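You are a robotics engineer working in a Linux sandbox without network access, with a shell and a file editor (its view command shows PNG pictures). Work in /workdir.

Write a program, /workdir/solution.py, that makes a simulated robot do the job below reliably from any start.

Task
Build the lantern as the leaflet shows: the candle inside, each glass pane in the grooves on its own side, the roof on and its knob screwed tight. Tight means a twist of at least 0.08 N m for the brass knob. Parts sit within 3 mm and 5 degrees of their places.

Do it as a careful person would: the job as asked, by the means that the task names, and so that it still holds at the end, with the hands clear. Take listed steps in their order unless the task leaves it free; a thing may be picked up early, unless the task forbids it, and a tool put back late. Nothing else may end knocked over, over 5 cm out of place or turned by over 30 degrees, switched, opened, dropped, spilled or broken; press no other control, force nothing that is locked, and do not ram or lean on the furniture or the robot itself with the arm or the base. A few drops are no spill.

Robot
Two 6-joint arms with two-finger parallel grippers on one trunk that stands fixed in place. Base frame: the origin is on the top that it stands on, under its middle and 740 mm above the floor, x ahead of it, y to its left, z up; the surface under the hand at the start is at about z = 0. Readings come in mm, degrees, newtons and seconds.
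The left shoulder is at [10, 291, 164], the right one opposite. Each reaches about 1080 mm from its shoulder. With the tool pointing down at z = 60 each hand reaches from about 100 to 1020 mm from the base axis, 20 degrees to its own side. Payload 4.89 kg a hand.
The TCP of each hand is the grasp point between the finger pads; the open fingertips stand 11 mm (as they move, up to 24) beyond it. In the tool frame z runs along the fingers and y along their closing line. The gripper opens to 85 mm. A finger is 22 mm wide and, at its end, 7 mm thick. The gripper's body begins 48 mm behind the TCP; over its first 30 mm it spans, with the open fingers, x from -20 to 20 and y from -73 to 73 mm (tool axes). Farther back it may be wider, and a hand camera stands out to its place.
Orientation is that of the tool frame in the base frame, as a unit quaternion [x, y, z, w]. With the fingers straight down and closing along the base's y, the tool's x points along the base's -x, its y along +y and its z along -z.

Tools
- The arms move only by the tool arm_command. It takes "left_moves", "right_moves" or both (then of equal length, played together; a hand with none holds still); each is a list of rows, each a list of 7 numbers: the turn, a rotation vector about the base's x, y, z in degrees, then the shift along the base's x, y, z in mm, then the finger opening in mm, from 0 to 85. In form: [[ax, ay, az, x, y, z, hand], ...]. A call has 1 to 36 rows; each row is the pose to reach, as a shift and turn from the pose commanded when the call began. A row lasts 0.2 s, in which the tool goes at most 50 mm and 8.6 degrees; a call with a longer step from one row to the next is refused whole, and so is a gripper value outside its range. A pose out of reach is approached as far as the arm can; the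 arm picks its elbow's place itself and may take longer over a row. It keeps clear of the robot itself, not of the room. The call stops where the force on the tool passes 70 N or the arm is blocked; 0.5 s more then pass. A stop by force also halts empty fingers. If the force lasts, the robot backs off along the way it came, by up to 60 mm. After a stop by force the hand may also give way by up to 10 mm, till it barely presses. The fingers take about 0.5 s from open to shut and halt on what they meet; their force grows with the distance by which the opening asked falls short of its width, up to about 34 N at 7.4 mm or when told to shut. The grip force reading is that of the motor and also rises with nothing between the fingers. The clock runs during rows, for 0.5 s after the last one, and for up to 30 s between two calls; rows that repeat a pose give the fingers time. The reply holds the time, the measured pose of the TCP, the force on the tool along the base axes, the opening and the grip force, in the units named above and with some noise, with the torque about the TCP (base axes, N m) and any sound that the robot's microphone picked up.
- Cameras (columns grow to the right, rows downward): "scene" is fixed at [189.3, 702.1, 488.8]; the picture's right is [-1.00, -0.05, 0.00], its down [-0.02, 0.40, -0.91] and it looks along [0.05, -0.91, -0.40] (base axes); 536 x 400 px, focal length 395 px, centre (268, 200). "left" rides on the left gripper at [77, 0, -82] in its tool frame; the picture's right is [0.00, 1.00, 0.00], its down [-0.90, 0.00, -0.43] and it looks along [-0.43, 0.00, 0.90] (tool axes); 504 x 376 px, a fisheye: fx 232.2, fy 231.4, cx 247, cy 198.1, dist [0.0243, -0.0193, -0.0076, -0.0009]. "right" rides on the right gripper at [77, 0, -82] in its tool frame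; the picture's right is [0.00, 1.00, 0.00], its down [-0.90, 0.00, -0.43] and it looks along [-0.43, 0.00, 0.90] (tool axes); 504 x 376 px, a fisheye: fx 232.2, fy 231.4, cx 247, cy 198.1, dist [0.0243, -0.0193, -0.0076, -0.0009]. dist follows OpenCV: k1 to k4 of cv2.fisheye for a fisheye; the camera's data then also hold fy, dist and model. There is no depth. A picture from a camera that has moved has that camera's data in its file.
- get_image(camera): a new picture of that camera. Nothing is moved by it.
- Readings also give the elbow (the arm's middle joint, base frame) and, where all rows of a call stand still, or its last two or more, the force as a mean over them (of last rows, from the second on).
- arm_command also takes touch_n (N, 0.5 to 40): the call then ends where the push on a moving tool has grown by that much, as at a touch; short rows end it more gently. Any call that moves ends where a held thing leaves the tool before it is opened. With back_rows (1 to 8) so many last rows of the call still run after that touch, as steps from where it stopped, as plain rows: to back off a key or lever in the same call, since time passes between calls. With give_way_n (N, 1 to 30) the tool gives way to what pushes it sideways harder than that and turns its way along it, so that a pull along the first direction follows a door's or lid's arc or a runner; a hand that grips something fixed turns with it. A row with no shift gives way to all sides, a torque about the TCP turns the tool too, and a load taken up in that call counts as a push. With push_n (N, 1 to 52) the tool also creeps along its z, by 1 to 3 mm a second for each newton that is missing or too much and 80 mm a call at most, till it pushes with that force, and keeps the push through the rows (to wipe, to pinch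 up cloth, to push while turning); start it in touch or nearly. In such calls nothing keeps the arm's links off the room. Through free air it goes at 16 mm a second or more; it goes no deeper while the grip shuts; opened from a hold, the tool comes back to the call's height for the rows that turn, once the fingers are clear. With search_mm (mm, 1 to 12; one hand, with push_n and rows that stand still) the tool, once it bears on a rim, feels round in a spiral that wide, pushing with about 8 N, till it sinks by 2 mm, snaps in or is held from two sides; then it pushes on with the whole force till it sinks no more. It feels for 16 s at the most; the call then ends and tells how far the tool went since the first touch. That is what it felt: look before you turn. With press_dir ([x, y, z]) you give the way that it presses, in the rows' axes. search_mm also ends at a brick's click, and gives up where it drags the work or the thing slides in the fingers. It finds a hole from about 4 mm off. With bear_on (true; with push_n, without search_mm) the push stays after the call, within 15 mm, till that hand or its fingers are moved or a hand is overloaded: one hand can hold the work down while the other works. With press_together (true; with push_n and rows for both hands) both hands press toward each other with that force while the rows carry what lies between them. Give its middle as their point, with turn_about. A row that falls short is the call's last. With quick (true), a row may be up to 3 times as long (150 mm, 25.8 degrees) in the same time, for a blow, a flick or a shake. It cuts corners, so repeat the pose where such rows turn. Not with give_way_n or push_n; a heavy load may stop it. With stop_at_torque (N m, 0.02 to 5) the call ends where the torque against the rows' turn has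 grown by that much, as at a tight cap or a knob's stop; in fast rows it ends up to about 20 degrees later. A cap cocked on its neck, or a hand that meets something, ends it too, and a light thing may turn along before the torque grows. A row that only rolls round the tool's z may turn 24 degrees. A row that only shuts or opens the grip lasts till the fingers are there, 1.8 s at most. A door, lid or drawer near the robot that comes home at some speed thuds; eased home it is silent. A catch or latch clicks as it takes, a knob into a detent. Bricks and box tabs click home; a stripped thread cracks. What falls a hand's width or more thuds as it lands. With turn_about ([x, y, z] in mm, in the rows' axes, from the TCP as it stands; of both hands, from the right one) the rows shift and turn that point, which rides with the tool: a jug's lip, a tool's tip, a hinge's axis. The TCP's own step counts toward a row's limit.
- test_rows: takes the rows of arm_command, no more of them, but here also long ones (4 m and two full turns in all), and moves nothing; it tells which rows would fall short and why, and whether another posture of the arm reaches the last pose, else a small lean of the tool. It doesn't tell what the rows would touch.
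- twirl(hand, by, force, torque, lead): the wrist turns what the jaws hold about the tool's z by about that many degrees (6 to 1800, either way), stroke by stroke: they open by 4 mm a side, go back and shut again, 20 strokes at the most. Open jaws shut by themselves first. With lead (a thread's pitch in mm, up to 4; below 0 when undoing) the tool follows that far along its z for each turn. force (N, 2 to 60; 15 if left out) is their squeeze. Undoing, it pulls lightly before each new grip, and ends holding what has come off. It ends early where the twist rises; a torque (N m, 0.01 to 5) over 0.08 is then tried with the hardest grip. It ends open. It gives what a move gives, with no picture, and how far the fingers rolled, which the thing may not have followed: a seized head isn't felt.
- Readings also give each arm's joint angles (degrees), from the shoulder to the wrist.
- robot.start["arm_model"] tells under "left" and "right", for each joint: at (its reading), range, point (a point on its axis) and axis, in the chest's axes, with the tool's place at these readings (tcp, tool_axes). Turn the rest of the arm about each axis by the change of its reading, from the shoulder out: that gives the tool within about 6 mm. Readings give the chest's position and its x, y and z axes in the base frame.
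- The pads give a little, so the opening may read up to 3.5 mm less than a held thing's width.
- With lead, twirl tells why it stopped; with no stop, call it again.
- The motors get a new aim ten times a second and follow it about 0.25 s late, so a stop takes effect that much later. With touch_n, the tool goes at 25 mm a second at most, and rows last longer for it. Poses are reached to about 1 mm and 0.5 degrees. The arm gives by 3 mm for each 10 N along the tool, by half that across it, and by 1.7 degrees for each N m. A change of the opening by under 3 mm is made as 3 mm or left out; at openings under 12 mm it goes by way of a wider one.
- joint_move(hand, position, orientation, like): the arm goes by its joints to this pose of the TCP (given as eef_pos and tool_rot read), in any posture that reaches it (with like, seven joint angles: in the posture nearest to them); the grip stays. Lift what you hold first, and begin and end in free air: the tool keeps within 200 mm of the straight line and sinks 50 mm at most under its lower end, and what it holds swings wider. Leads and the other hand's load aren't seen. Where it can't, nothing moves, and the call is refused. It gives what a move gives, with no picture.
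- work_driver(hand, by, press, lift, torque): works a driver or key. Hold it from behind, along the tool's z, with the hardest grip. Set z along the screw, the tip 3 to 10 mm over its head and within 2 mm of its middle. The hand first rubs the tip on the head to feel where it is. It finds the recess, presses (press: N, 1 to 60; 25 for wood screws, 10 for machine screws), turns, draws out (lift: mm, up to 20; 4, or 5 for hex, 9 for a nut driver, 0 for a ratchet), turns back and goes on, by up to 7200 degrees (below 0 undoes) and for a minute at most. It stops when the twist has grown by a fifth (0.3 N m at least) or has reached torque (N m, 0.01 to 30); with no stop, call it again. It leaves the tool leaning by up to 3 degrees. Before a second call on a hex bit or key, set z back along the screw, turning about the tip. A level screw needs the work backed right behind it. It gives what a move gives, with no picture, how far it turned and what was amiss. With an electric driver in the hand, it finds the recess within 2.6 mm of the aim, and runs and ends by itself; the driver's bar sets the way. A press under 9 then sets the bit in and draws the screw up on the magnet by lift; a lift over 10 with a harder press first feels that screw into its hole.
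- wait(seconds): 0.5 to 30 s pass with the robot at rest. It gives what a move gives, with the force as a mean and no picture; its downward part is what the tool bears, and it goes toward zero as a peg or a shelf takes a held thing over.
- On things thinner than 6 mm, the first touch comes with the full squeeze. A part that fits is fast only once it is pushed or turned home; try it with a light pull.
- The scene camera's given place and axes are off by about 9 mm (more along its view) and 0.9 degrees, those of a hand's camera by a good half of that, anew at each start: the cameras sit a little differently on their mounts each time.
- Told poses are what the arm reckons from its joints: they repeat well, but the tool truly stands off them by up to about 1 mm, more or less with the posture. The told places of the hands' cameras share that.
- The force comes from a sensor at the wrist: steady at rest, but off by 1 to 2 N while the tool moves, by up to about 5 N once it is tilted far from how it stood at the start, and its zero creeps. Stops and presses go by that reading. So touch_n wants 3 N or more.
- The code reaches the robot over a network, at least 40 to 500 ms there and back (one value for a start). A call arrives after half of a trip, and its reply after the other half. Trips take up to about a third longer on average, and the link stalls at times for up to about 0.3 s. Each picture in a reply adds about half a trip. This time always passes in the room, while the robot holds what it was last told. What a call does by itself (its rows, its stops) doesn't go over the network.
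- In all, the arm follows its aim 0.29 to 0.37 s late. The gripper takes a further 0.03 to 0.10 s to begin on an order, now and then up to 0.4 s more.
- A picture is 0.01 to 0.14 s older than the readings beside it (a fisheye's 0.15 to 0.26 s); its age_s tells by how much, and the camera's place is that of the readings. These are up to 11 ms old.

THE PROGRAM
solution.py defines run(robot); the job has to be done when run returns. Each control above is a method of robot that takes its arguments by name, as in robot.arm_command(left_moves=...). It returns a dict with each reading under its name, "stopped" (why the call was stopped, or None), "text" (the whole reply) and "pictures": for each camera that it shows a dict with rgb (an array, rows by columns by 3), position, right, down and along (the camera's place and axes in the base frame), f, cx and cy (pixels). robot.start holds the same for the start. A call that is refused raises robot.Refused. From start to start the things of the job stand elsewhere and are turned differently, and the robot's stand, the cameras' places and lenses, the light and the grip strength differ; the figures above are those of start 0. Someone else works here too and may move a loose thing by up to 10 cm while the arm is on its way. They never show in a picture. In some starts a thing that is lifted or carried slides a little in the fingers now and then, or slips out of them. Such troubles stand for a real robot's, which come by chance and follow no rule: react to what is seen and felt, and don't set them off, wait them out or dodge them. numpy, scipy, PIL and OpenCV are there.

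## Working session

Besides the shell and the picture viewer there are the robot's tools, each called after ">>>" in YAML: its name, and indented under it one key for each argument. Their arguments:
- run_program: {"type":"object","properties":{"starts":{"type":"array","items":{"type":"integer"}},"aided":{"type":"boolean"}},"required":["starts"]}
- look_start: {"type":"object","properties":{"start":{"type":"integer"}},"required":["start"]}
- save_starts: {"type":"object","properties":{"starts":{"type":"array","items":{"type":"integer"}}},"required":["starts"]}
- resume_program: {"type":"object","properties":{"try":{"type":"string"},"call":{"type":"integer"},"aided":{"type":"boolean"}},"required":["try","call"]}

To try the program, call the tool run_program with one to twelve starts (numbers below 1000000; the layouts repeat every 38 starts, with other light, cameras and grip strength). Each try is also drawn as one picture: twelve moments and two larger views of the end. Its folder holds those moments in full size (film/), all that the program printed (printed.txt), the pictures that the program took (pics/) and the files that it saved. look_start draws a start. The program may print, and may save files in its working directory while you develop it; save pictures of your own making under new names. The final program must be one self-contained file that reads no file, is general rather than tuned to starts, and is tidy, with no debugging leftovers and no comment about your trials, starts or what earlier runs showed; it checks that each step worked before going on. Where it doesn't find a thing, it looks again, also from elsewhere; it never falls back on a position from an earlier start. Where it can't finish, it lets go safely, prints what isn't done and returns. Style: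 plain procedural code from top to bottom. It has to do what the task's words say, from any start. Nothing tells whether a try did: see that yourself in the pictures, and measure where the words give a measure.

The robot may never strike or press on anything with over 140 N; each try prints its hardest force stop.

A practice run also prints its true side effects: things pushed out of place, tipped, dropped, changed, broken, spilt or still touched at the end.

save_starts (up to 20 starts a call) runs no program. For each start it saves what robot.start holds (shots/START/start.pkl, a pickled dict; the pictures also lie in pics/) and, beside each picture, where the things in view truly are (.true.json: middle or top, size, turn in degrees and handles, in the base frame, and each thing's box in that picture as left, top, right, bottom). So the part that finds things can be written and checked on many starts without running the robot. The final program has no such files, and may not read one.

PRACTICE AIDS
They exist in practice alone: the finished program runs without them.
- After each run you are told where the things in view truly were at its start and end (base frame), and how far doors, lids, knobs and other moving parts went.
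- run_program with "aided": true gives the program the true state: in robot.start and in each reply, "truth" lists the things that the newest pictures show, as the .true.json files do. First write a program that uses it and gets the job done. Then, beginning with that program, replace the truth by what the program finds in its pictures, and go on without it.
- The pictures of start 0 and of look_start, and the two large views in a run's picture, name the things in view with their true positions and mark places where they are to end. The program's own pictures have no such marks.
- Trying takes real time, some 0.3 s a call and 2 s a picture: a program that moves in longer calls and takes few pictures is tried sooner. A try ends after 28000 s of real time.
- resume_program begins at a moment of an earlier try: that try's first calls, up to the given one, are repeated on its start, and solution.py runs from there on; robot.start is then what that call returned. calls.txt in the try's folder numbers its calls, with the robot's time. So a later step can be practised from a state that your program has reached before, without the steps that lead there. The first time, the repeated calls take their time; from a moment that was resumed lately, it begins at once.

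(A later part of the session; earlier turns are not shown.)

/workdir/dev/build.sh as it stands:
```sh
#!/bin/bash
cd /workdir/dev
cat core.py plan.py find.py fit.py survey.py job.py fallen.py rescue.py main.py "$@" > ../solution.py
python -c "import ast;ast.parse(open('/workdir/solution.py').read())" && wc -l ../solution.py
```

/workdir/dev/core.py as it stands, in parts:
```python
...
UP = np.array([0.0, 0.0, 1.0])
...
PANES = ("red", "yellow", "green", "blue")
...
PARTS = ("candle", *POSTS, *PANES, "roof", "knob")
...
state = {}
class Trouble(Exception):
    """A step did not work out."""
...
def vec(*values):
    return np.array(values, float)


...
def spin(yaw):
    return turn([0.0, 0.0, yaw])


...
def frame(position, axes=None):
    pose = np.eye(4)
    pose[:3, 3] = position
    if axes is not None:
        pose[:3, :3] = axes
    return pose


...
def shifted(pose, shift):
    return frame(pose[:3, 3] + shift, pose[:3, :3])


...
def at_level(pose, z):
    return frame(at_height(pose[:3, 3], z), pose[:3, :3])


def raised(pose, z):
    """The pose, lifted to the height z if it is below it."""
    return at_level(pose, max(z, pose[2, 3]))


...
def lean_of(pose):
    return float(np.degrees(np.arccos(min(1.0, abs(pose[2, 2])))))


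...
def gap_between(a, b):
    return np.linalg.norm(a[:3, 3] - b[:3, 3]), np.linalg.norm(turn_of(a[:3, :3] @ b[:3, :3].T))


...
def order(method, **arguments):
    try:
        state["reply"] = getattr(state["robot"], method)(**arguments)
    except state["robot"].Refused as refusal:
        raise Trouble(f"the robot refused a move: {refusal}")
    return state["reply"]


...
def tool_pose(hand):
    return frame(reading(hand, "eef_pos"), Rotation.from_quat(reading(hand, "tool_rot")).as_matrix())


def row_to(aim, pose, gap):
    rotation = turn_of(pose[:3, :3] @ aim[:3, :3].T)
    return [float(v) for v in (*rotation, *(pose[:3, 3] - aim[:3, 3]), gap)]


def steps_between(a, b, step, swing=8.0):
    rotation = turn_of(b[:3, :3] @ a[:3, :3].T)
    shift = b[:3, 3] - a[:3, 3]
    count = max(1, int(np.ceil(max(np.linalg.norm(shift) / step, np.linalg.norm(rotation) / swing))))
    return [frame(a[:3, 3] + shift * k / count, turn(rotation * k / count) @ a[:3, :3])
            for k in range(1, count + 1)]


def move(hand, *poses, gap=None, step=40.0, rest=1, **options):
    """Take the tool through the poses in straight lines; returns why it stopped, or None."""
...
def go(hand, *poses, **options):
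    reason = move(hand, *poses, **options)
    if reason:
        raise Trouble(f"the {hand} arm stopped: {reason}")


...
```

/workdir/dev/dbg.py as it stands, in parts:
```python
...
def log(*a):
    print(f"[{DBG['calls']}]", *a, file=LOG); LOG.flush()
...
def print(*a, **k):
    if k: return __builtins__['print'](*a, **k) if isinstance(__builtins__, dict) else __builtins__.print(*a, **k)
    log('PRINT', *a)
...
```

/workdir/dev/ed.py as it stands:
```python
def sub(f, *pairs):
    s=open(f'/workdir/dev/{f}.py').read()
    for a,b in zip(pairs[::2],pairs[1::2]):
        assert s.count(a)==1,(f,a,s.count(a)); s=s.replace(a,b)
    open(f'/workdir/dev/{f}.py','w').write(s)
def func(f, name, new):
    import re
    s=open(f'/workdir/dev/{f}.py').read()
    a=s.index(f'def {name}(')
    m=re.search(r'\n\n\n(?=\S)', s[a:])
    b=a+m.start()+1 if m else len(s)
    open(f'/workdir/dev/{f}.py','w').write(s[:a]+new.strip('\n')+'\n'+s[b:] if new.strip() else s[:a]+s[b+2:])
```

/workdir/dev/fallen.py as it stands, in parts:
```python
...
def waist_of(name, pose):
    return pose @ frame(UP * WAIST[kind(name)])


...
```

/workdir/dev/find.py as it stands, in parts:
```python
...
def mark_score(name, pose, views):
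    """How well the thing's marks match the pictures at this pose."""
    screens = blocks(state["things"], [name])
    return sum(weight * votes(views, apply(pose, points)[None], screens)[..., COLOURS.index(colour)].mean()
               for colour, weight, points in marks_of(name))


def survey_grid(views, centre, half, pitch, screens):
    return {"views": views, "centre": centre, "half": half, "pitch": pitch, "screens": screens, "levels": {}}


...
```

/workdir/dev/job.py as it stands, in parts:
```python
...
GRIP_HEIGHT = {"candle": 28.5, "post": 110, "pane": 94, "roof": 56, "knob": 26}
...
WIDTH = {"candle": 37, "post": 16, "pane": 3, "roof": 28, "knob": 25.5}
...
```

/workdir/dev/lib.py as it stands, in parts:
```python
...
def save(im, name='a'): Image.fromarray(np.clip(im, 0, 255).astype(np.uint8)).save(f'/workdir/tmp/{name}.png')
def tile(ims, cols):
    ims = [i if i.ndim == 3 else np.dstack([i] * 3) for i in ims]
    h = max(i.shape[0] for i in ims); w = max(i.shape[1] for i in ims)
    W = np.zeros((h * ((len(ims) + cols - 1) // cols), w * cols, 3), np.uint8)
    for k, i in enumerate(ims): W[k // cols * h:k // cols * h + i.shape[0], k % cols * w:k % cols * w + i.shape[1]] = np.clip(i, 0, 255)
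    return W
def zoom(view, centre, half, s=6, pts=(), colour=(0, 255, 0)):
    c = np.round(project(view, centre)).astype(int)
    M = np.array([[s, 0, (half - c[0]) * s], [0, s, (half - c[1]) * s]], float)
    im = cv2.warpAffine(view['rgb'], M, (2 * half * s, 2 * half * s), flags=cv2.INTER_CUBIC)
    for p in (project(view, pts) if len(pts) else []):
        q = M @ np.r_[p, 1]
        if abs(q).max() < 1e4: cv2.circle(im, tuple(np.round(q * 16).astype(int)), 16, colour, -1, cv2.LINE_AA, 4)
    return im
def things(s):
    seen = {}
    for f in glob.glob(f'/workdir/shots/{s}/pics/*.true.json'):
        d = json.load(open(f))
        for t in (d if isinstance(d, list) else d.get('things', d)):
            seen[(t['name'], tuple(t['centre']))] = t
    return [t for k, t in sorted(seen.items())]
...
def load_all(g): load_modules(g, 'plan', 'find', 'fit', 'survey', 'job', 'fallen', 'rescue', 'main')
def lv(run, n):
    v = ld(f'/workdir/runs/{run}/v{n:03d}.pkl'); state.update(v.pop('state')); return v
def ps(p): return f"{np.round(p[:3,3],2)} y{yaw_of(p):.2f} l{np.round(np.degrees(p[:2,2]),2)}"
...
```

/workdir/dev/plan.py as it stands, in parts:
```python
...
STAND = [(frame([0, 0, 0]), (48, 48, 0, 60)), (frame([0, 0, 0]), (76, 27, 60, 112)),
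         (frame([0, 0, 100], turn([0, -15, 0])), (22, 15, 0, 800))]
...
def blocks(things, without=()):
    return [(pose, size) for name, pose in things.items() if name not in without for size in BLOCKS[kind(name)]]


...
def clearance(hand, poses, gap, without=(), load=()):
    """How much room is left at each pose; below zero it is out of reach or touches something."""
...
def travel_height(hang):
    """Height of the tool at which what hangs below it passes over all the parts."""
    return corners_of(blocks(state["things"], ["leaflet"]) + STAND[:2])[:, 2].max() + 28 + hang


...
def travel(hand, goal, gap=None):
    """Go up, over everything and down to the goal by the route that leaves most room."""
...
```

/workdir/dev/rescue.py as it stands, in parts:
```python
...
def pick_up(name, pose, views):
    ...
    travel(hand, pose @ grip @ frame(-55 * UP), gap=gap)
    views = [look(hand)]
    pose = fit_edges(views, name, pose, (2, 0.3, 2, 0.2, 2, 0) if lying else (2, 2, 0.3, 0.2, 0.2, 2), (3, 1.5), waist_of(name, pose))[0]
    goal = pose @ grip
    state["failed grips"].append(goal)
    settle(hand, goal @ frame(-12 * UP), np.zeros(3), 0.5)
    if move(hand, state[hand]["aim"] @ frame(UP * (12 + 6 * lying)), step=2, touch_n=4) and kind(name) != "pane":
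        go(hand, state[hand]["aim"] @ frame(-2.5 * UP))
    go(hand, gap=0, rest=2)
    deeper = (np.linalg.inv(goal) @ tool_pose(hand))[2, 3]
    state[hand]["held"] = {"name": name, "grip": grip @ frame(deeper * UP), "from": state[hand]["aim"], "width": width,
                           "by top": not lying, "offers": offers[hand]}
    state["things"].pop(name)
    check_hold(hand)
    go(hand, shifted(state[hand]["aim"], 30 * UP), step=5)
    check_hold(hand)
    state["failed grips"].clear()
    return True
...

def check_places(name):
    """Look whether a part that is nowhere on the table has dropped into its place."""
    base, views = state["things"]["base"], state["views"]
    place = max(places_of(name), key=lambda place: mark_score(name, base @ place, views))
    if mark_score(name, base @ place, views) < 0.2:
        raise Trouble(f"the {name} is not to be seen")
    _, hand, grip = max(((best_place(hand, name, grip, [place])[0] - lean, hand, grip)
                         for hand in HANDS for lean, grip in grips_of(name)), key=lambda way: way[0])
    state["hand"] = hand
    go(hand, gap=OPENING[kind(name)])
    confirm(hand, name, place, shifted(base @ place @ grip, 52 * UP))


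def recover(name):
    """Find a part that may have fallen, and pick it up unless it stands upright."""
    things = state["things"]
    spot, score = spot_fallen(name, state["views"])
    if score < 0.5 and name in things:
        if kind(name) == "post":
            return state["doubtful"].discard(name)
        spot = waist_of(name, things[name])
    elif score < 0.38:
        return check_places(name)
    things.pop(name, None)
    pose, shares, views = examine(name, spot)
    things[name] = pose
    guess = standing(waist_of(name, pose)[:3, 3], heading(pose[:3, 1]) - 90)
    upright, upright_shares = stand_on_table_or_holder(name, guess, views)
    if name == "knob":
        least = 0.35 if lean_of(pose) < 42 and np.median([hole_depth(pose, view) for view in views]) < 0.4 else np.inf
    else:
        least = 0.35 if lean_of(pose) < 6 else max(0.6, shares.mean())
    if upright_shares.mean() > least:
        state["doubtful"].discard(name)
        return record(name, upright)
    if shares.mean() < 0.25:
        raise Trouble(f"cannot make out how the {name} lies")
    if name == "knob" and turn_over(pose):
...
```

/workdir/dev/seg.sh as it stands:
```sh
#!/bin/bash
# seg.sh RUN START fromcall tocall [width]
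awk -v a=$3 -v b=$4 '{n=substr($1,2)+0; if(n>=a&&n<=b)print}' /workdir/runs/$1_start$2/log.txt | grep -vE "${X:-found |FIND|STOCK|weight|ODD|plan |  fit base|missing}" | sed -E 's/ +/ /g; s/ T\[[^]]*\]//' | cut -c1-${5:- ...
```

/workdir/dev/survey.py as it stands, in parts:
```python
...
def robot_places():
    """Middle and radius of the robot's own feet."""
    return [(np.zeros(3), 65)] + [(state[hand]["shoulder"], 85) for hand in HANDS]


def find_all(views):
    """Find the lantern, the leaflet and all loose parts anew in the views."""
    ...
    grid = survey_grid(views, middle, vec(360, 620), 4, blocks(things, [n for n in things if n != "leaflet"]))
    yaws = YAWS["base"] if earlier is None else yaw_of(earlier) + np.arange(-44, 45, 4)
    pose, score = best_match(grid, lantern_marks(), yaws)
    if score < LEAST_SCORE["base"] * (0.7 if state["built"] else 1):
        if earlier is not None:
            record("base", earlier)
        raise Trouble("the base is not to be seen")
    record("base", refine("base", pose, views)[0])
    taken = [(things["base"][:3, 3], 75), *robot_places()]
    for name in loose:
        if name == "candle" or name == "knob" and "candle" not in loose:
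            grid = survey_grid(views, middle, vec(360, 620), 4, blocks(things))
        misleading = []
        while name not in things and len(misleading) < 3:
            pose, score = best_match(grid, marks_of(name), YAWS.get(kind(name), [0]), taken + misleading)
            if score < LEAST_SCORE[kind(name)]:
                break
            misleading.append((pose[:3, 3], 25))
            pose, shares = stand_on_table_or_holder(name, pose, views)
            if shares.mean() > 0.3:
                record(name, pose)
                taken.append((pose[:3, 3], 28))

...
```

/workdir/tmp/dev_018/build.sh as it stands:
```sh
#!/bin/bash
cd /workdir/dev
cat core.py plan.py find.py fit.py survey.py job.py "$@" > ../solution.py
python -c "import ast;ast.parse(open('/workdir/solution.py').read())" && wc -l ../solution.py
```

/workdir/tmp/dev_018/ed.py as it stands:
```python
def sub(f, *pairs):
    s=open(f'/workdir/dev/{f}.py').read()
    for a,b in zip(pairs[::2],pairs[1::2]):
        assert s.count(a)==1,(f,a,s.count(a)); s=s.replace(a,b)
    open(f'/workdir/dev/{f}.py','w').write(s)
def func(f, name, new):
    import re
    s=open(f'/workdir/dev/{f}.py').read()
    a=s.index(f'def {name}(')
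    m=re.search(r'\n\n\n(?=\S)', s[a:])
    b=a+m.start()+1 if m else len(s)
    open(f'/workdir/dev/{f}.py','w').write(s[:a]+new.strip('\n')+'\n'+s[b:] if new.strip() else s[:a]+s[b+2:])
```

```bash
cd /workdir; cut -c1-200 runs/043_start12/log.txt | head -6; cat runs/043_start12/calls.txt | tail -4; for s in 3 26 31; do grep -E "HAND OVER|left the tool" runs/039_start$s/log.txt | grep -E "gap 8|left the" | cut -c1-170; done; grep -hE "HAND OVER|left the tool" runs/03[3-8]*/log.txt | grep -E "gap 8|left the" | cut -c1-170
```

```text
[3] lifted [ 0.2 -0.  11.6] 90 tool 0 l t1871.5 p[300.8, 57.8, 41.6] F[0.4, -1.6, -0.9] T[0.22, 0.03, -0.03] gap 82.0 37.3
[5] STOP arm_command stopped in row 11 (left hand): the held thing left the tool; the commanded pose is now the measured one
[5] EXTRA arm_command {'heard': 'thud'}
[5] END crash Traceback (most recent call last):
  File "solution.py", line 1921, in run
    travel(h, pointing_down([380, 0, 350], -30)); rel(h,'up')
964 1871.5 s wait
965 1871.7 s get_image
966 1873.6 s arm_command
967 1876.4 s arm_command
[896] HAND OVER r t1639.1 p[193.4, 209.7, 48.2] F[-0.3, -0.5, -0.5] T[0.09, -0.04, 0.01] gap 82.1 [ 0.    4.89 54.  ] y-90.00 l[  0.  -57.3]
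[974] HAND OVER r t1797.9 p[193.9, 210.2, 47.8] F[-0.1, 0.4, -1.4] T[-0.06, -0.02, -0.01] gap 82.1 [ 0.    5.49 54.  ] y-90.00 l[  0.  -57.3]
[1052] HAND OVER r t1955.6 p[194.8, 209.0, 48.4] F[-0.6, -0.2, -1.4] T[0.02, -0.08, 0.01] gap 82.1 [ 0.    5.19 54.  ] y-90.00 l[  0.  -57.3]
[1124] HAND OVER r t2105.0 p[194.8, 208.7, 41.2] F[0.6, 0.4, -1.5] T[-0.04, 0.09, -0.01] gap 82.1 [-0.  11.1 54. ] y-90.00 l[  0.  -57.3]
[679] STOP arm_command stopped in row 11 (right hand): the held thing left the tool; the commanded pose is now the measured one
[679] PRINT At the post 4: the right arm stopped: stopped in row 11 (right hand): the held thing left the tool; the commanded pose is now the measured one
[824] HAND OVER r t1372.1 p[193.3, 273.6, 40.6] F[-0.9, 1.1, -0.8] T[-0.15, -0.16, 0.01] gap 81.9 [-0.   11.34 26.  ] y-90.00 l[  0.  -57.3]
[619] HAND OVER l t1041.2 p[283.0, 191.8, 41.4] F[-0.4, 0.4, -1.7] T[-0.04, -0.08, -0.03] gap 82.1 [-0.   11.19 54.  ] y-90.00 l[  0.  -57.3]
[874] HAND OVER l t1482.1 p[255.9, 179.1, 40.8] F[0.0, 0.3, -1.8] T[-0.04, 0.0, -0.06] gap 82.1 [ 0.   10.92 54.  ] y-90.00 l[  0.  -57.3]
[1001] HAND OVER l t1698.1 p[305.9, 176.9, 48.9] F[-0.3, 0.6, -1.8] T[-0.1, -0.08, -0.05] gap 82.1 [ 0.    5.55 54.  ] y-90.00 l[  0.  -57.3]
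[565] STOP arm_command stopped in row 18 (left hand): the held thing left the tool; the commanded pose is now the measured one
[565] PRINT At the post 2: the left arm stopped: stopped in row 18 (left hand): the held thing left the tool; the commanded pose is now the measured one
[821] STOP arm_command stopped in row 7 (left hand): the held thing left the tool; the commanded pose is now the measured one
[821] PRINT At the post 2: the left arm stopped: stopped in row 7 (left hand): the held thing left the tool; the commanded pose is now the measured one
[178] HAND OVER r t2335.0 p[162.7, 213.0, 41.6] F[-2.0, -1.6, -1.1] T[0.22, -0.26, -0.01] gap 82.1 [-0.   11.86 54.  ] y-90.00 l[  0.  -57.3]
```

```bash
cd /workdir; X="found |FIND|weight|plan |  fit |missing|  top|shows|peck|ends|grooves|STOCK" dev/seg.sh 039 12 1293 1700 150 | sed -E "s/'size[^]]*\], //; s/'name': //; s/'//g; s/, foot_top.*//" | uniq -f1 | head -40; grep -h "STOP" runs/039_start12/log.txt | cut -c1-150; cat runs/039_start12/printed.txt | tail -5 | cut -c1-300
```

```text
[1293] dragged l t2565.8 p[200.8, 85.5, 75.0] F[1.1, -0.8, -1.0] gap 0.0
[1293] PRINT At the green: the green had to be pushed into the open
[1310] ODD {glass pane, centre: [159.0, 136.0, 2.0], yaw: 30.0, tilt: 90
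[1328] SPOT green [148. 140. 14.] yaw 0 score 0.85
[1342] search green [260, 261, 262] [158.7 135.9 2.2] tilt 90.6 | err [-0.3 -0.1 0.2] yaw -0.3 tilt 90
[1350] search green [260, 261, 262, 263, 264] [159.4 136. 2.2] tilt 90.0 | err [0.4 0. 0.2] yaw -0.6 tilt 90
[1350] PICK green tilt 89.1
[1350] picked False l t2684.3 p[123.9, 116.4, 60.0] F[0.1, -0.8, -0.5] gap 85.2
[1350] DRAG green
[1356] dragged l t2707.8 p[175.9, 98.6, 75.2] F[0.7, -1.5, -1.0] gap 0.0
[1356] PRINT At the green: the green had to be pushed into the open
[1373] ODD {glass pane, centre: [134.0, 151.0, 2.0], yaw: 28.0, tilt: 90
[1391] SPOT green [152. 120. 50.] yaw 40 score 0.83
[1405] search green [273, 274, 275] [133.4 150.8 2.4] tilt 89.5 | err [-0.6 -0.2 0.4] yaw -0.2 tilt 90
[1413] search green [273, 274, 275, 276, 277] [134.1 150.8 2.1] tilt 89.5 | err [ 0.1 -0.2 0.1] yaw 0.2 tilt 90
[1413] PICK green tilt 89.8
[1424] picked True l t2847.4 p[133.7, 151.3, 41.3] F[0.5, -1.2, -1.6] gap 82.0
[1424] HAND OVER l t2847.4 p[133.7, 151.3, 41.3] F[0.5, -1.2, -1.6] gap 82.0 [-0. 11.56 54. ] y-90.00 l[ 0. -57.3]
[1426] PRINT At the green: the left arm stopped: it fell short
[1448] ODD {glass pane, centre: [134.0, 151.0, 2.0], yaw: 28.0, tilt: 90
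[1466] SPOT green [128. 160. 14.] yaw 0 score 0.78
[1480] search green [287, 288, 289] [132.9 150.5 2.9] tilt 88.7 | err [-1.1 -0.5 0.9] yaw 0.4 tilt 90
[1488] search green [287, 288, 289, 290, 291] [133.8 151.2 2.5] tilt 90.7 | err [-0.2 0.2 0.5] yaw 0.5 tilt 90
[1488] PICK green tilt 89.6
[1502] STOP arm_command stopped in row 2 (left hand): the force on the tool passed its limit at 70 N (the readings are from after the 
[1502] EXTRA arm_command {stops so far: 1, the hardest at 70 N}
[1502] PRINT At the green: the left arm stopped: stopped in row 2 (left hand): the force on the tool passed its limit at 70 N (the readings are from a
[1503] EXTRA wait {stops so far: 1, the hardest at 70 N}
[1504] EXTRA arm_command {stops so far: 1, the hardest at 70 N}
[1506] EXTRA wait {stops so far: 1, the hardest at 70 N}
[1508] EXTRA arm_command {stops so far: 1, the hardest at 70 N}
[1509] STOP arm_command stopped in row 3 (left hand): the held thing left the tool; the commanded pose is now the measured one
[1509] EXTRA arm_command {heard: thud, stops so far: 1, the hardest at 70 N}
[1509] PRINT At the green: the left arm stopped: stopped in row 3 (left hand): the held thing left the tool; the commanded pose is now the measured on
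[1509] RESULT green False 6
[964] STOP arm_command stopped in row 14 (left hand): the held thing left the tool; the commanded pose is now the measured one
[1038] STOP arm_command stopped in row 19 (left hand): the held thing left the tool; the commanded pose is now the measured one
[1502] STOP arm_command stopped in row 2 (left hand): the force on the tool passed its limit at 70 N (the readings are from after the 
[1509] STOP arm_command stopped in row 3 (left hand): the held thing left the tool; the commanded pose is now the measured one
```

```bash
cd /workdir; X="zzz" dev/seg.sh 039 12 1489 1509 220 | grep -v EXTRA; sed -n '1490,1509p' runs/039_start12/calls.txt | paste -sd' '; X="zzz" dev/seg.sh 039 12 1414 1427 220
```

```text
[1493] fit green v[292] s2 q[0.97] d[ 0.13 -0.19 0.07] r[ 0.08 -0.04 0. ] [159.02 103.11 1.31] y-151.83 l[-27.05 50.51] | err [-0.5 -0.3 -0.8] yaw 0.2 tilt 90
[1502] STOP arm_command stopped in row 2 (left hand): the force on the tool passed its limit at 70 N (the readings are from after the 
[1502] PRINT At the green: the left arm stopped: stopped in row 2 (left hand): the force on the tool passed its limit at 70 N (the readings are from after the stop); the commanded pose is now the measured one
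[1502] STOCK l t3013.7 p[133.1, 149.9, 12.9] F[0.8, -0.1, -0.1] gap 82.0 None
[1509] STOP arm_command stopped in row 3 (left hand): the held thing left the tool; the commanded pose is now the measured one
[1509] PRINT At the green: the left arm stopped: stopped in row 3 (left hand): the held thing left the tool; the commanded pose is now the measured one
[1509] RESULT green False 6
1490 2998.1 s arm_command 1491 2999.9 s arm_command 1492 3001.1 s wait 1493 3001.2 s get_image 1494 3002.8 s arm_command 1495 3004.0 s arm_command 1496 3005.2 s arm_command 1497 3006.4 s arm_command 1498 3007.6 s arm_command 1499 3008.8 s arm_command 1500 3010.1 s arm_command 1501 3012.5 s arm_command 1502 3013.7 s arm_command 1503 3015.3 s wait 1504 3017.3 s arm_command 1505 3021.7 s arm_command 1506 3022.9 s wait 1507 3023.1 s get_image 1508 3024.3 s arm_command 1509 3025.7 s arm_command
[1418] fit green v[278] s2 q[0.97] d[ 0.2 -0.17 -0.11] r[ 0.09 -0. 0. ] [159.56 103.05 1.33] y-151.96 l[-26.93 50.57] | err [ 0.2 -0.3 -0.8] yaw 0.0 tilt 90
[1424] picked True l t2847.4 p[133.7, 151.3, 41.3] F[0.5, -1.2, -1.6] gap 82.0
[1424] HAND OVER l t2847.4 p[133.7, 151.3, 41.3] F[0.5, -1.2, -1.6] gap 82.0 [-0. 11.56 54. ] y-90.00 l[ 0. -57.3]
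[1426] PRINT At the green: the left arm stopped: it fell short
[1426] STOCK l t2854.7 p[297.6, 50.6, 304.4] F[2.1, -1.6, -2.5] gap 82.0 green
```

```bash
cd /workdir; cat > /tmp/e.py <<'EOF'
import sys; sys.path.insert(0,'/workdir/dev')
from ed import *
sub('rescue','''    go(hand, gap=0, rest=2)
    deeper =''','''    move(hand, gap=width - 9 if width > 60 else 0, rest=2)
    deeper =''')
EOF
python /tmp/e.py; X="plan |  fit |  top|peck|ends|grooves|STOCK|weight" dev/seg.sh 039 26 600 800 170 | sed -E "s/'size[^]]*\], //; s/'name': //; s/'//g" | grep -vE "found (red|yellow|green|blue|roof|knob)" | uniq -f1 | head -34
```

```text
[621] FIND [112, 113, 114, 115, 116, 117, 118, 119]
[621] found base score 0.70 moved 2.5 q0.90 [325.51 -19.72 0. ] y14.93 l[0. 0.] | err [-0.5 0.3 -0. ] yaw -0.1 tilt 0
[621] found post 4 score 0.54 moved 9.9 q0.30 [87.72 -9.22 6. ] y-1.02 l[0. 0.] | err [-183.3 -21.2 2. ] yaw -15.0 tilt 0
[621] found post 4 score 0.54 moved 2.5 q0.30 [86.43 0.69 0. ] y0.81 l[0. 0.] | err [-184.6 -11.3 -4. ] yaw -13.2 tilt 0
[621] found post 4 score 0.54 moved 8.6 q0.27 [92.56 1.07 22. ] y1.32 l[0. 0.] | err [-178.4 -10.9 18. ] yaw -12.7 tilt 0
[621] missing []
[621] SPOT post 4 [56. 40. 38.] yaw 90 score 0.26
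[621] TAKE post 4 cpu 302
[625] found post 4 score 0.25 moved 6.3 q0.17 [ 89.94 -15.12 6. ] y-0.25 l[0. 0.] | err [-181.1 -27.1 2. ] yaw -14.3 tilt 0
[625] PRINT At the post 4: the post 4 is not where it was
[660] FIND [121, 122, 123, 124, 125, 126, 127, 128]
[660] found base score 0.68 moved 2.9 q0.85 [325.14 -19.89 0. ] y14.97 l[0. 0.] | err [-0.9 0.1 0. ] yaw -0.0 tilt 0
[660] found post 4 score 0.60 moved 7.0 q0.19 [73.19 -2.37 6. ] y2.48 l[0. 0.] | err [-197.8 -14.4 2. ] yaw -11.5 tilt 0
[660] found post 4 score 0.60 moved 9.8 q0.15 [73.77 -5.49 0. ] y9.13 l[0. 0.] | err [-197.2 -17.5 -4. ] yaw -4.9 tilt 0
[660] found post 4 score 0.60 moved 6.1 q0.26 [73.11 -1.35 22. ] y1.30 l[0. 0.] | err [-197.9 -13.3 18. ] yaw -12.7 tilt 0
[660] missing [post 4]
[660] SPOT post 4 [504. 40. 30.] yaw 66 score 0.26
[660] PRINT At the post 4: the post 4 is not to be seen
[697] FIND [129, 130, 131, 132, 133, 134, 135, 136]
[697] found base score 0.70 moved 2.6 q0.93 [325.42 -19.71 0. ] y15.09 l[0. 0.] | err [-0.6 0.3 0. ] yaw 0.1 tilt 0
[697] missing [post 4]
[697] SPOT post 4 [512. 40. 30.] yaw 72 score 0.26
[697] PRINT At the post 4: the post 4 is not to be seen
[734] FIND [137, 138, 139, 140, 141, 142, 143, 144]
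[734] found base score 0.63 moved 4.5 q0.87 [325.42 -19.72 0. ] y14.87 l[0. 0.] | err [-0.6 0.3 0. ] yaw -0.1 tilt 0
[734] found post 4 score 0.65 moved 6.7 q0.28 [213.09 12.41 6. ] y0.96 l[0. 0.] | err [-57.9 0.4 2. ] yaw -13.0 tilt 0
[734] found post 4 score 0.65 moved 7.1 q0.30 [213.13 12.98 0. ] y2.72 l[0. 0.] | err [-57.9 1. -4. ] yaw -11.3 tilt 0
[734] found post 4 score 0.65 moved 8.9 q0.30 [202.76 15.18 22. ] y-2.00 l[0. 0.] | err [-68.2 3.2 18. ] yaw -16.0 tilt 0
[734] missing []
[734] SPOT post 4 [548. -84. 30.] yaw 108 score 0.27
[734] TAKE post 4 cpu 430
[738] found post 4 score 0.27 moved 4.3 q0.11 [206.46 13. 22. ] y4.02 l[0. 0.] | err [-64.5 1. 18. ] yaw -10.0 tilt 0
[738] PRINT At the post 4: the post 4 is not where it was
[773] FIND [146, 147, 148, 149, 150, 151, 152, 153]
```

```bash
cd /workdir/dev; grep -E "DROPPED|ODD" ../runs/039_start26/log.txt | tail -2 | cut -c1-200; cat > /tmp/a.py <<'EOF'
from lib import *
load_all(globals())
V=[lv('039_start26',n) for n in range(112,120)]
print({tuple(t['centre']):(t['tilt'],t['yaw']) for v in V for t in v['truth'] if t['name']=='grooved post'}, list(state['built']))
c=state['things']['base'][:3,3]+60*UP
save(tile([cv2.resize(zoom(v,c,60,4),(330,330)) for v in V],4))
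EOF
PYTHONPATH=.:$PYTHONPATH python /tmp/a.py
```

```text
[499]   ODD {'name': 'grooved post', 'centre': [250.0, -165.0, 8.0], 'size': [16.0, 16.0, 130.0], 'yaw': -58.0, 'tilt': 90, 'foot_top_z': [0.0, 16.0]}
[586] DROPPED post 4 [297.59 -45.11 272.  ] y-169.73 l[-0. -0.]
{(294.0, -75.0, 69.0): (0, 15.0), (358.0, 35.0, 69.0): (0, -165.0), (271.0, 12.0, 69.0): (0, -76.0), (297.0, -40.0, 87.0): (0, -178.0)} ['candle', 'post 1', 'post 2', 'post 3']
```

View /workdir/tmp/a.png

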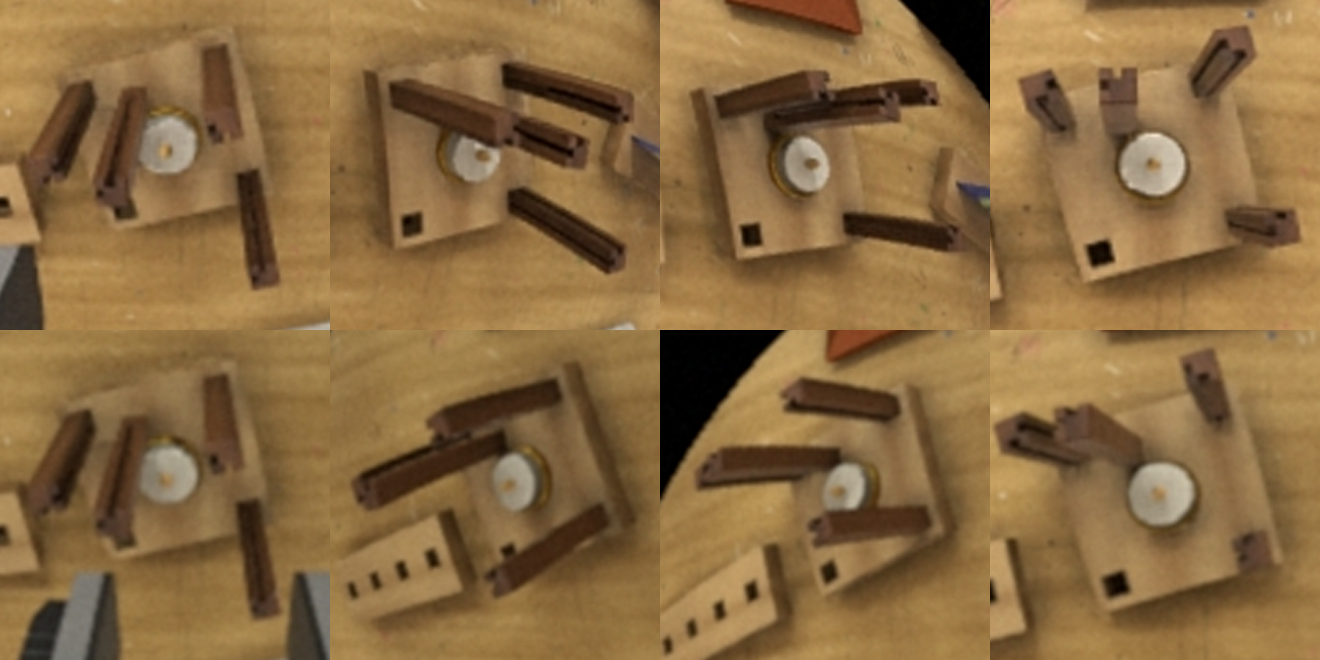

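```bash
cd /workdir/dev; cat > /tmp/e.py <<'EOF'
import sys; sys.path.insert(0,'/workdir/dev')
from ed import *
sub('survey','''    taken = [(things["base"][:3, 3], 75), *robot_places()]
    for name in loose:
        if name == "candle" or name == "knob" and "candle" not in loose:
            grid = survey_grid(views, middle, vec(360, 620), 4, blocks(things))
        misleading = []
        while name not in things and len(misleading) < 3:
''','''    taken = robot_places()
    for name in loose:
        astray = kind(name) == "post" and name in state["doubtful"]
        if astray or name == "candle" or name == "knob" and "candle" not in loose:
            grid = survey_grid(views, middle, vec(360, 620), 4, blocks(things) + STAND)
        misleading = [(things["base"][:3, 3], 25 if astray else 75)]
        while name not in things and len(misleading) < 4:
''')
sub('rescue','''def check_places(name):
    """Look whether a part that is nowhere on the table has dropped into its place."""
    base, views = state["things"]["base"], state["views"]
    place = max(places_of(name), key=lambda place: mark_score(name, base @ place, views))
    if mark_score(name, base @ place, views) < 0.2:
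        raise Trouble(f"the {name} is not to be seen")
''','''def check_place(name, place):
    """Look from close by whether a part has dropped into its place."""
    base = state["things"]["base"]
''','''    elif score < 0.38:
        return check_places(name)
''','''    elif score < 0.38:
        place = max(places_of(name), key=lambda place: mark_score(name, things["base"] @ place, state["views"]))
        if kind(name) == "post" or mark_score(name, things["base"] @ place, state["views"]) < 0.2:
            raise Trouble(f"the {name} is not to be seen")
        return check_place(name, place)
''','''    things[name] = pose
    guess =''','''    things[name] = pose
    for place in places_of(name) if kind(name) in ("candle", "pane") and lean_of(pose) < 4 else []:
        if gap_between(waist_of(name, pose), waist_of(name, things["base"] @ place))[0] < 3.5:
            return check_place(name, place)
    guess =''')
EOF
python /tmp/e.py; cat > /tmp/a.py <<'EOF'
from lib import *
load_all(globals())
for a in (112,121,129,137,146):
    V=[lv('039_start26',n) for n in range(a,a+8)]
    find_all(V); print(ps(state['things']['post 4']) if 'post 4' in state['things'] else None)
EOF
PYTHONPATH=.:$PYTHONPATH python /tmp/a.py
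```

```text
[357.56  35.78   0.  ] y12.19 l[0. 0.]
[293.26 -74.98   0.  ] y15.38 l[0. 0.]
[293.81 -75.3    0.  ] y19.39 l[0. 0.]
[293.4  -74.72   0.  ] y13.25 l[0. 0.]
[296.29 -39.94  22.  ] y2.87 l[0. 0.]
```

```bash
cd /workdir/dev; cat > /tmp/e.py <<'EOF'
import sys; sys.path.insert(0,'/workdir/dev')
from ed import *
sub('survey','''    taken = robot_places()
''','''    taken = robot_places() + [(things[name][:3, 3], 18) for name in state["built"]]
''')
EOF
python /tmp/e.py; sed -i 's/^    find_all(V)/    o=best_match\n    def best_match(*a):\n        r=o(*a); print(np.round(r[0][:2,3]),round(r[1],2),end=" ") if len(a[1])==2 and a[1][0][0]=="dark" else 0; return r\n    find_all(V); best_match=o/' /tmp/a.py; PYTHONPATH=.:$PYTHONPATH python /tmp/a.py
```

```text
[292. -40.] 0.69 [296.59 -39.75  22.  ] y1.88 l[0. 0.]
[292. -44.] 0.7 [296.34 -40.16  22.  ] y0.23 l[0. 0.]
[300. -40.] 0.69 [296.72 -39.86  22.  ] y1.68 l[0. 0.]
[300. -40.] 0.71 [296.53 -39.69  22.  ] y1.35 l[0. 0.]
[296. -44.] 0.79 [296.29 -39.94  22.  ] y2.87 l[0. 0.]
```

```bash
cd /workdir; cat > dev/xdrop.py <<'EOF'
# experiment: let each part fall on its way up or in transit, recover it and go on till it is built
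def drop(name, rng):
    T=state['things']; h=state['hand']; lvl=travel_height(GRIP_HEIGHT[kind(name)])
    a=raised(state[h]['aim'],lvl)
    if rng.random()<0.35: b=at_level(a,rng.uniform(state[h]['aim'][2,3]+40,lvl+20)); a=state[h]['aim']; step=35
    else:
        go(h,a); step=30
        d=(T['base'][:3,3]-a[:3,3])*[1,1,0]; n=np.linalg.norm(d); b=shifted(a,d/n*rng.uniform(30,max(60,n-20))+vec(*rng.normal(0,15,2),0))
        b=frame(b[:3,3],spin(rng.uniform(-25,25))@b[:3,:3])
        if clearance(h,[b],30).min()<0: b=frame([330,0,lvl],a[:3,:3]); travel(h,b); a=b; b=shifted(b,vec(60,0,0))
    P=steps_between(a,b,min(step,gap_between(a,b)[0]/4)); rows=[row_to(a,p,0 if k<len(P)-2 else WIDTH[kind(name)]+14) for k,p in enumerate(P)]
    order('arm_command',**{h+'_moves':rows+[rows[-1]]*3}); state[h].update(aim=tool_pose(h),gap=60.0,held=None); state['failed grips'].clear()
    log('DROPPED',name,ps(b))
_work_on=work_on; DONE=set()
def work_on(name):
    held=state[state['hand']]['held']
    if held and held['by top'] and name in NAMES and name not in DONE:
        DONE.add(name); drop(name,np.random.default_rng(int(abs(state['things']['base'][0,3]*100))+SEED+PARTS.index(name))); raise Trouble('DROP')
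    _work_on(name)
    if name in state['built'] and name in DONE: log('RESULT',name)
SEED=5; NAMES=["post 2","post 3",*PANES,"roof","knob"]
EOF
dev/build.sh dbg.py xdrop.py
```

```text
1932 ../solution.py
```

>>> run_program:
  starts: [7,16,23,33]
  aided: true

```text
start 7: the program ran to its end; ended at 4220 s after 1992 calls; force stops 0; side effects: lantern green was dropped, not set down; lantern red was dropped, not set down; lantern yellow was dropped, not set down; picture: runs/044_start7/film.png
truly, at the start (base frame, mm): lantern base middle [357.0, -20.0, 15.0], turned -117.0 degrees; grooved post middle [380.0, -220.0, 71.0], turned 67.0 degrees; grooved post middle [361.0, -265.0, 71.0], turned 157.0 degrees; grooved post middle [342.0, -309.0, 71.0], turned 67.0 degrees; grooved post middle [323.0, -353.0, 71.0], turned 157.0 degrees; battery candle middle [164.0, -45.0, 17.0], turned -176.0 degrees; glass pane middle [202.0, 78.0, 60.0], turned -58.0 degrees; glass pane middle [323.0, 272.0, 60.0], turned -54.0 degrees; glass pane middle [142.0, 175.0, 60.0], turned -58.0 degrees; glass pane middle [391.0, 181.0, 60.0], turned -54.0 degrees; copper roof middle [117.0, -212.0, 32.0], turned 45.0 degrees; brass knob middle [109.0, -30.0, 13.0], turned -160.0 degrees; lantern leaflet middle [620.0, 9.0, 133.0], turned -78.0 degrees; pane holder middle [357.0, 226.0, 10.0], turned -54.0 degrees; post holder middle [351.0, -287.0, 11.0], turned -113.0 degrees
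truly, at the end (base frame, mm): lantern base middle [355.0, -31.0, 15.0], turned -125.0 degrees; grooved post middle [366.0, -94.0, 69.0], turned 55.0 degrees; grooved post middle [343.0, 32.0, 69.0], turned -125.0 degrees; grooved post middle [292.0, -42.0, 69.0], turned -35.0 degrees; grooved post middle [418.0, -20.0, 69.0], turned 145.0 degrees; battery candle middle [355.0, -31.0, 39.0], turned 180.0 degrees; glass pane middle [392.0, -57.0, 76.0], turned 56.0 degrees; glass pane middle [380.0, 6.0, 76.0], turned -34.0 degrees; glass pane middle [-28.0, 255.0, 2.0], turned 120.0 degrees; glass pane middle [385.0, 176.0, 60.0], turned -55.0 degrees; copper roof middle [117.0, -212.0, 32.0], turned 45.0 degrees; brass knob middle [109.0, -30.0, 13.0], turned -160.0 degrees

start 16: the program ran to its end; ended at 2414 s after 1232 calls; force stops 0; side effects: none; picture: runs/044_start16/film.png
truly, at the start (base frame, mm): lantern base middle [220.0, -55.0, 15.0], turned -129.0 degrees; grooved post middle [388.0, -199.0, 71.0], turned 86.0 degrees; grooved post middle [384.0, -247.0, 71.0], turned 176.0 degrees; grooved post middle [380.0, -295.0, 71.0], turned 86.0 degrees; grooved post middle [376.0, -343.0, 71.0], turned 176.0 degrees; battery candle middle [349.0, -33.0, 17.0], turned -59.0 degrees; glass pane middle [180.0, 149.0, 60.0], turned -88.0 degrees; glass pane middle [427.0, 180.0, 60.0], turned -83.0 degrees; glass pane middle [177.0, 263.0, 60.0], turned -88.0 degrees; glass pane middle [445.0, 67.0, 60.0], turned -83.0 degrees; copper roof middle [253.0, -256.0, 32.0], turned 169.0 degrees; brass knob middle [342.0, 37.0, 13.0], turned 18.0 degrees; pane holder middle [436.0, 124.0, 10.0], turned -83.0 degrees; lantern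 leaflet middle [623.0, -39.0, 133.0], turned -90.0 degrees; post holder middle [382.0, -271.0, 11.0], turned -94.0 degrees; pane holder middle [177.0, 206.0, 10.0], turned -88.0 degrees
truly, at the end (base frame, mm): lantern base middle [219.0, -56.0, 15.0], turned -129.0 degrees; grooved post middle [282.0, -49.0, 69.0], turned 141.0 degrees; grooved post middle [213.0, 8.0, 69.0], turned -128.0 degrees; grooved post middle [225.0, -119.0, 69.0], turned 51.0 degrees; grooved post middle [155.0, -62.0, 69.0], turned -39.0 degrees; battery candle middle [218.0, -55.0, 39.0], turned -70.0 degrees; glass pane middle [253.0, -85.0, 76.0], turned 51.0 degrees; glass pane middle [247.0, -20.0, 76.0], turned 141.0 degrees; glass pane middle [190.0, -6.0, 63.0], turned 171.0 degrees; glass pane middle [441.0, 67.0, 60.0], turned -82.0 degrees; copper roof middle [253.0, -256.0, 32.0], turned 169.0 degrees; brass knob middle [342.0, 37.0, 13.0], turned 18.0 degrees

start 23: the program ran to its end; ended at 2900 s after 1560 calls; force stops 2, the hardest at 70 N; side effects: lantern green was dropped, not set down; lantern roof was dropped, not set down; lantern red was dropped, not set down; picture: runs/044_start23/film.png
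truly, at the start (base frame, mm): lantern base middle [222.0, -4.0, 15.0], turned 96.0 degrees; grooved post middle [421.0, -128.0, 71.0], turned 101.0 degrees; grooved post middle [430.0, -175.0, 71.0], turned -169.0 degrees; grooved post middle [439.0, -222.0, 71.0], turned 101.0 degrees; grooved post middle [449.0, -269.0, 71.0], turned -169.0 degrees; battery candle middle [338.0, -8.0, 17.0], turned -139.0 degrees; glass pane middle [256.0, 173.0, 60.0], turned -103.0 degrees; glass pane middle [428.0, 206.0, 60.0], turned -85.0 degrees; glass pane middle [281.0, 284.0, 60.0], turned -103.0 degrees; glass pane middle [440.0, 92.0, 60.0], turned -85.0 degrees; copper roof middle [145.0, -178.0, 32.0], turned -33.0 degrees; brass knob middle [107.0, 124.0, 13.0], turned -16.0 degrees; lantern leaflet middle [605.0, -101.0, 133.0], turned -91.0 degrees; post holder middle [435.0, -199.0, 11.0], turned -79.0 degrees; pane holder middle [434.0, 149.0, 10.0], turned -85.0 degrees; pane holder middle [267.0, 229.0, 10.0], turned -103.0 degrees
truly, at the end (base frame, mm): lantern base middle [221.0, -4.0, 15.0], turned 96.0 degrees; grooved post middle [181.0, -53.0, 69.0], turned 6.0 degrees; grooved post middle [172.0, 37.0, 69.0], turned -85.0 degrees; grooved post middle [270.0, -44.0, 69.0], turned 95.0 degrees; grooved post middle [261.0, 45.0, 69.0], turned -174.0 degrees; battery candle middle [220.0, -4.0, 39.0], turned -132.0 degrees; glass pane middle [225.0, -49.0, 76.0], turned 5.0 degrees; glass pane middle [266.0, 0.0, 76.0], turned -84.0 degrees; glass pane middle [216.0, 41.0, 76.0], turned 6.0 degrees; glass pane middle [176.0, -8.0, 76.0], turned -84.0 degrees; copper roof middle [194.0, -342.0, 25.0], turned 100.0 degrees; brass knob middle [104.0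, 124.0, 13.0], turned -13.0 degrees

start 33: the program ran to its end; ended at 4154 s after 2131 calls; force stops 1, the hardest at 70 N; side effects: lantern green was dropped, not set down; lantern red was dropped, not set down; lantern roof was dropped, not set down; lantern knob was dropped, not set down; lantern blue was dropped, not set down; picture: runs/044_start33/film.png
truly, at the start (base frame, mm): lantern base middle [173.0, 125.0, 15.0], turned 157.0 degrees; grooved post middle [289.0, -77.0, 71.0], turned 89.0 degrees; grooved post middle [288.0, -125.0, 71.0], turned 179.0 degrees; grooved post middle [287.0, -173.0, 71.0], turned 89.0 degrees; grooved post middle [286.0, -221.0, 71.0], turned 179.0 degrees; battery candle middle [373.0, -189.0, 17.0], turned -176.0 degrees; glass pane middle [208.0, 297.0, 60.0], turned -81.0 degrees; glass pane middle [372.0, 296.0, 60.0], turned -86.0 degrees; glass pane middle [191.0, 410.0, 60.0], turned -81.0 degrees; glass pane middle [383.0, 182.0, 60.0], turned -86.0 degrees; copper roof middle [155.0, -71.0, 32.0], turned -20.0 degrees; brass knob middle [285.0, 24.0, 13.0], turned 63.0 degrees; lantern leaflet middle [556.0, 175.0, 133.0], turned -88.0 degrees; pane holder middle [377.0, 239.0, 10.0], turned -86.0 degrees; post holder middle [287.0, -149.0, 11.0], turned -91.0 degrees
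truly, at the end (base frame, mm): lantern base middle [173.0, 126.0, 15.0], turned 154.0 degrees; grooved post middle [194.0, 66.0, 69.0], turned 65.0 degrees; grooved post middle [113.0, 105.0, 69.0], turned -26.0 degrees; glass pane middle [154.0, 85.0, 76.0], turned 155.0 degrees; copper roof middle [173.0, 126.0, 157.0], turned 155.0 degrees; brass knob middle [173.0, 126.0, 191.0], turned -26.0 degrees
```

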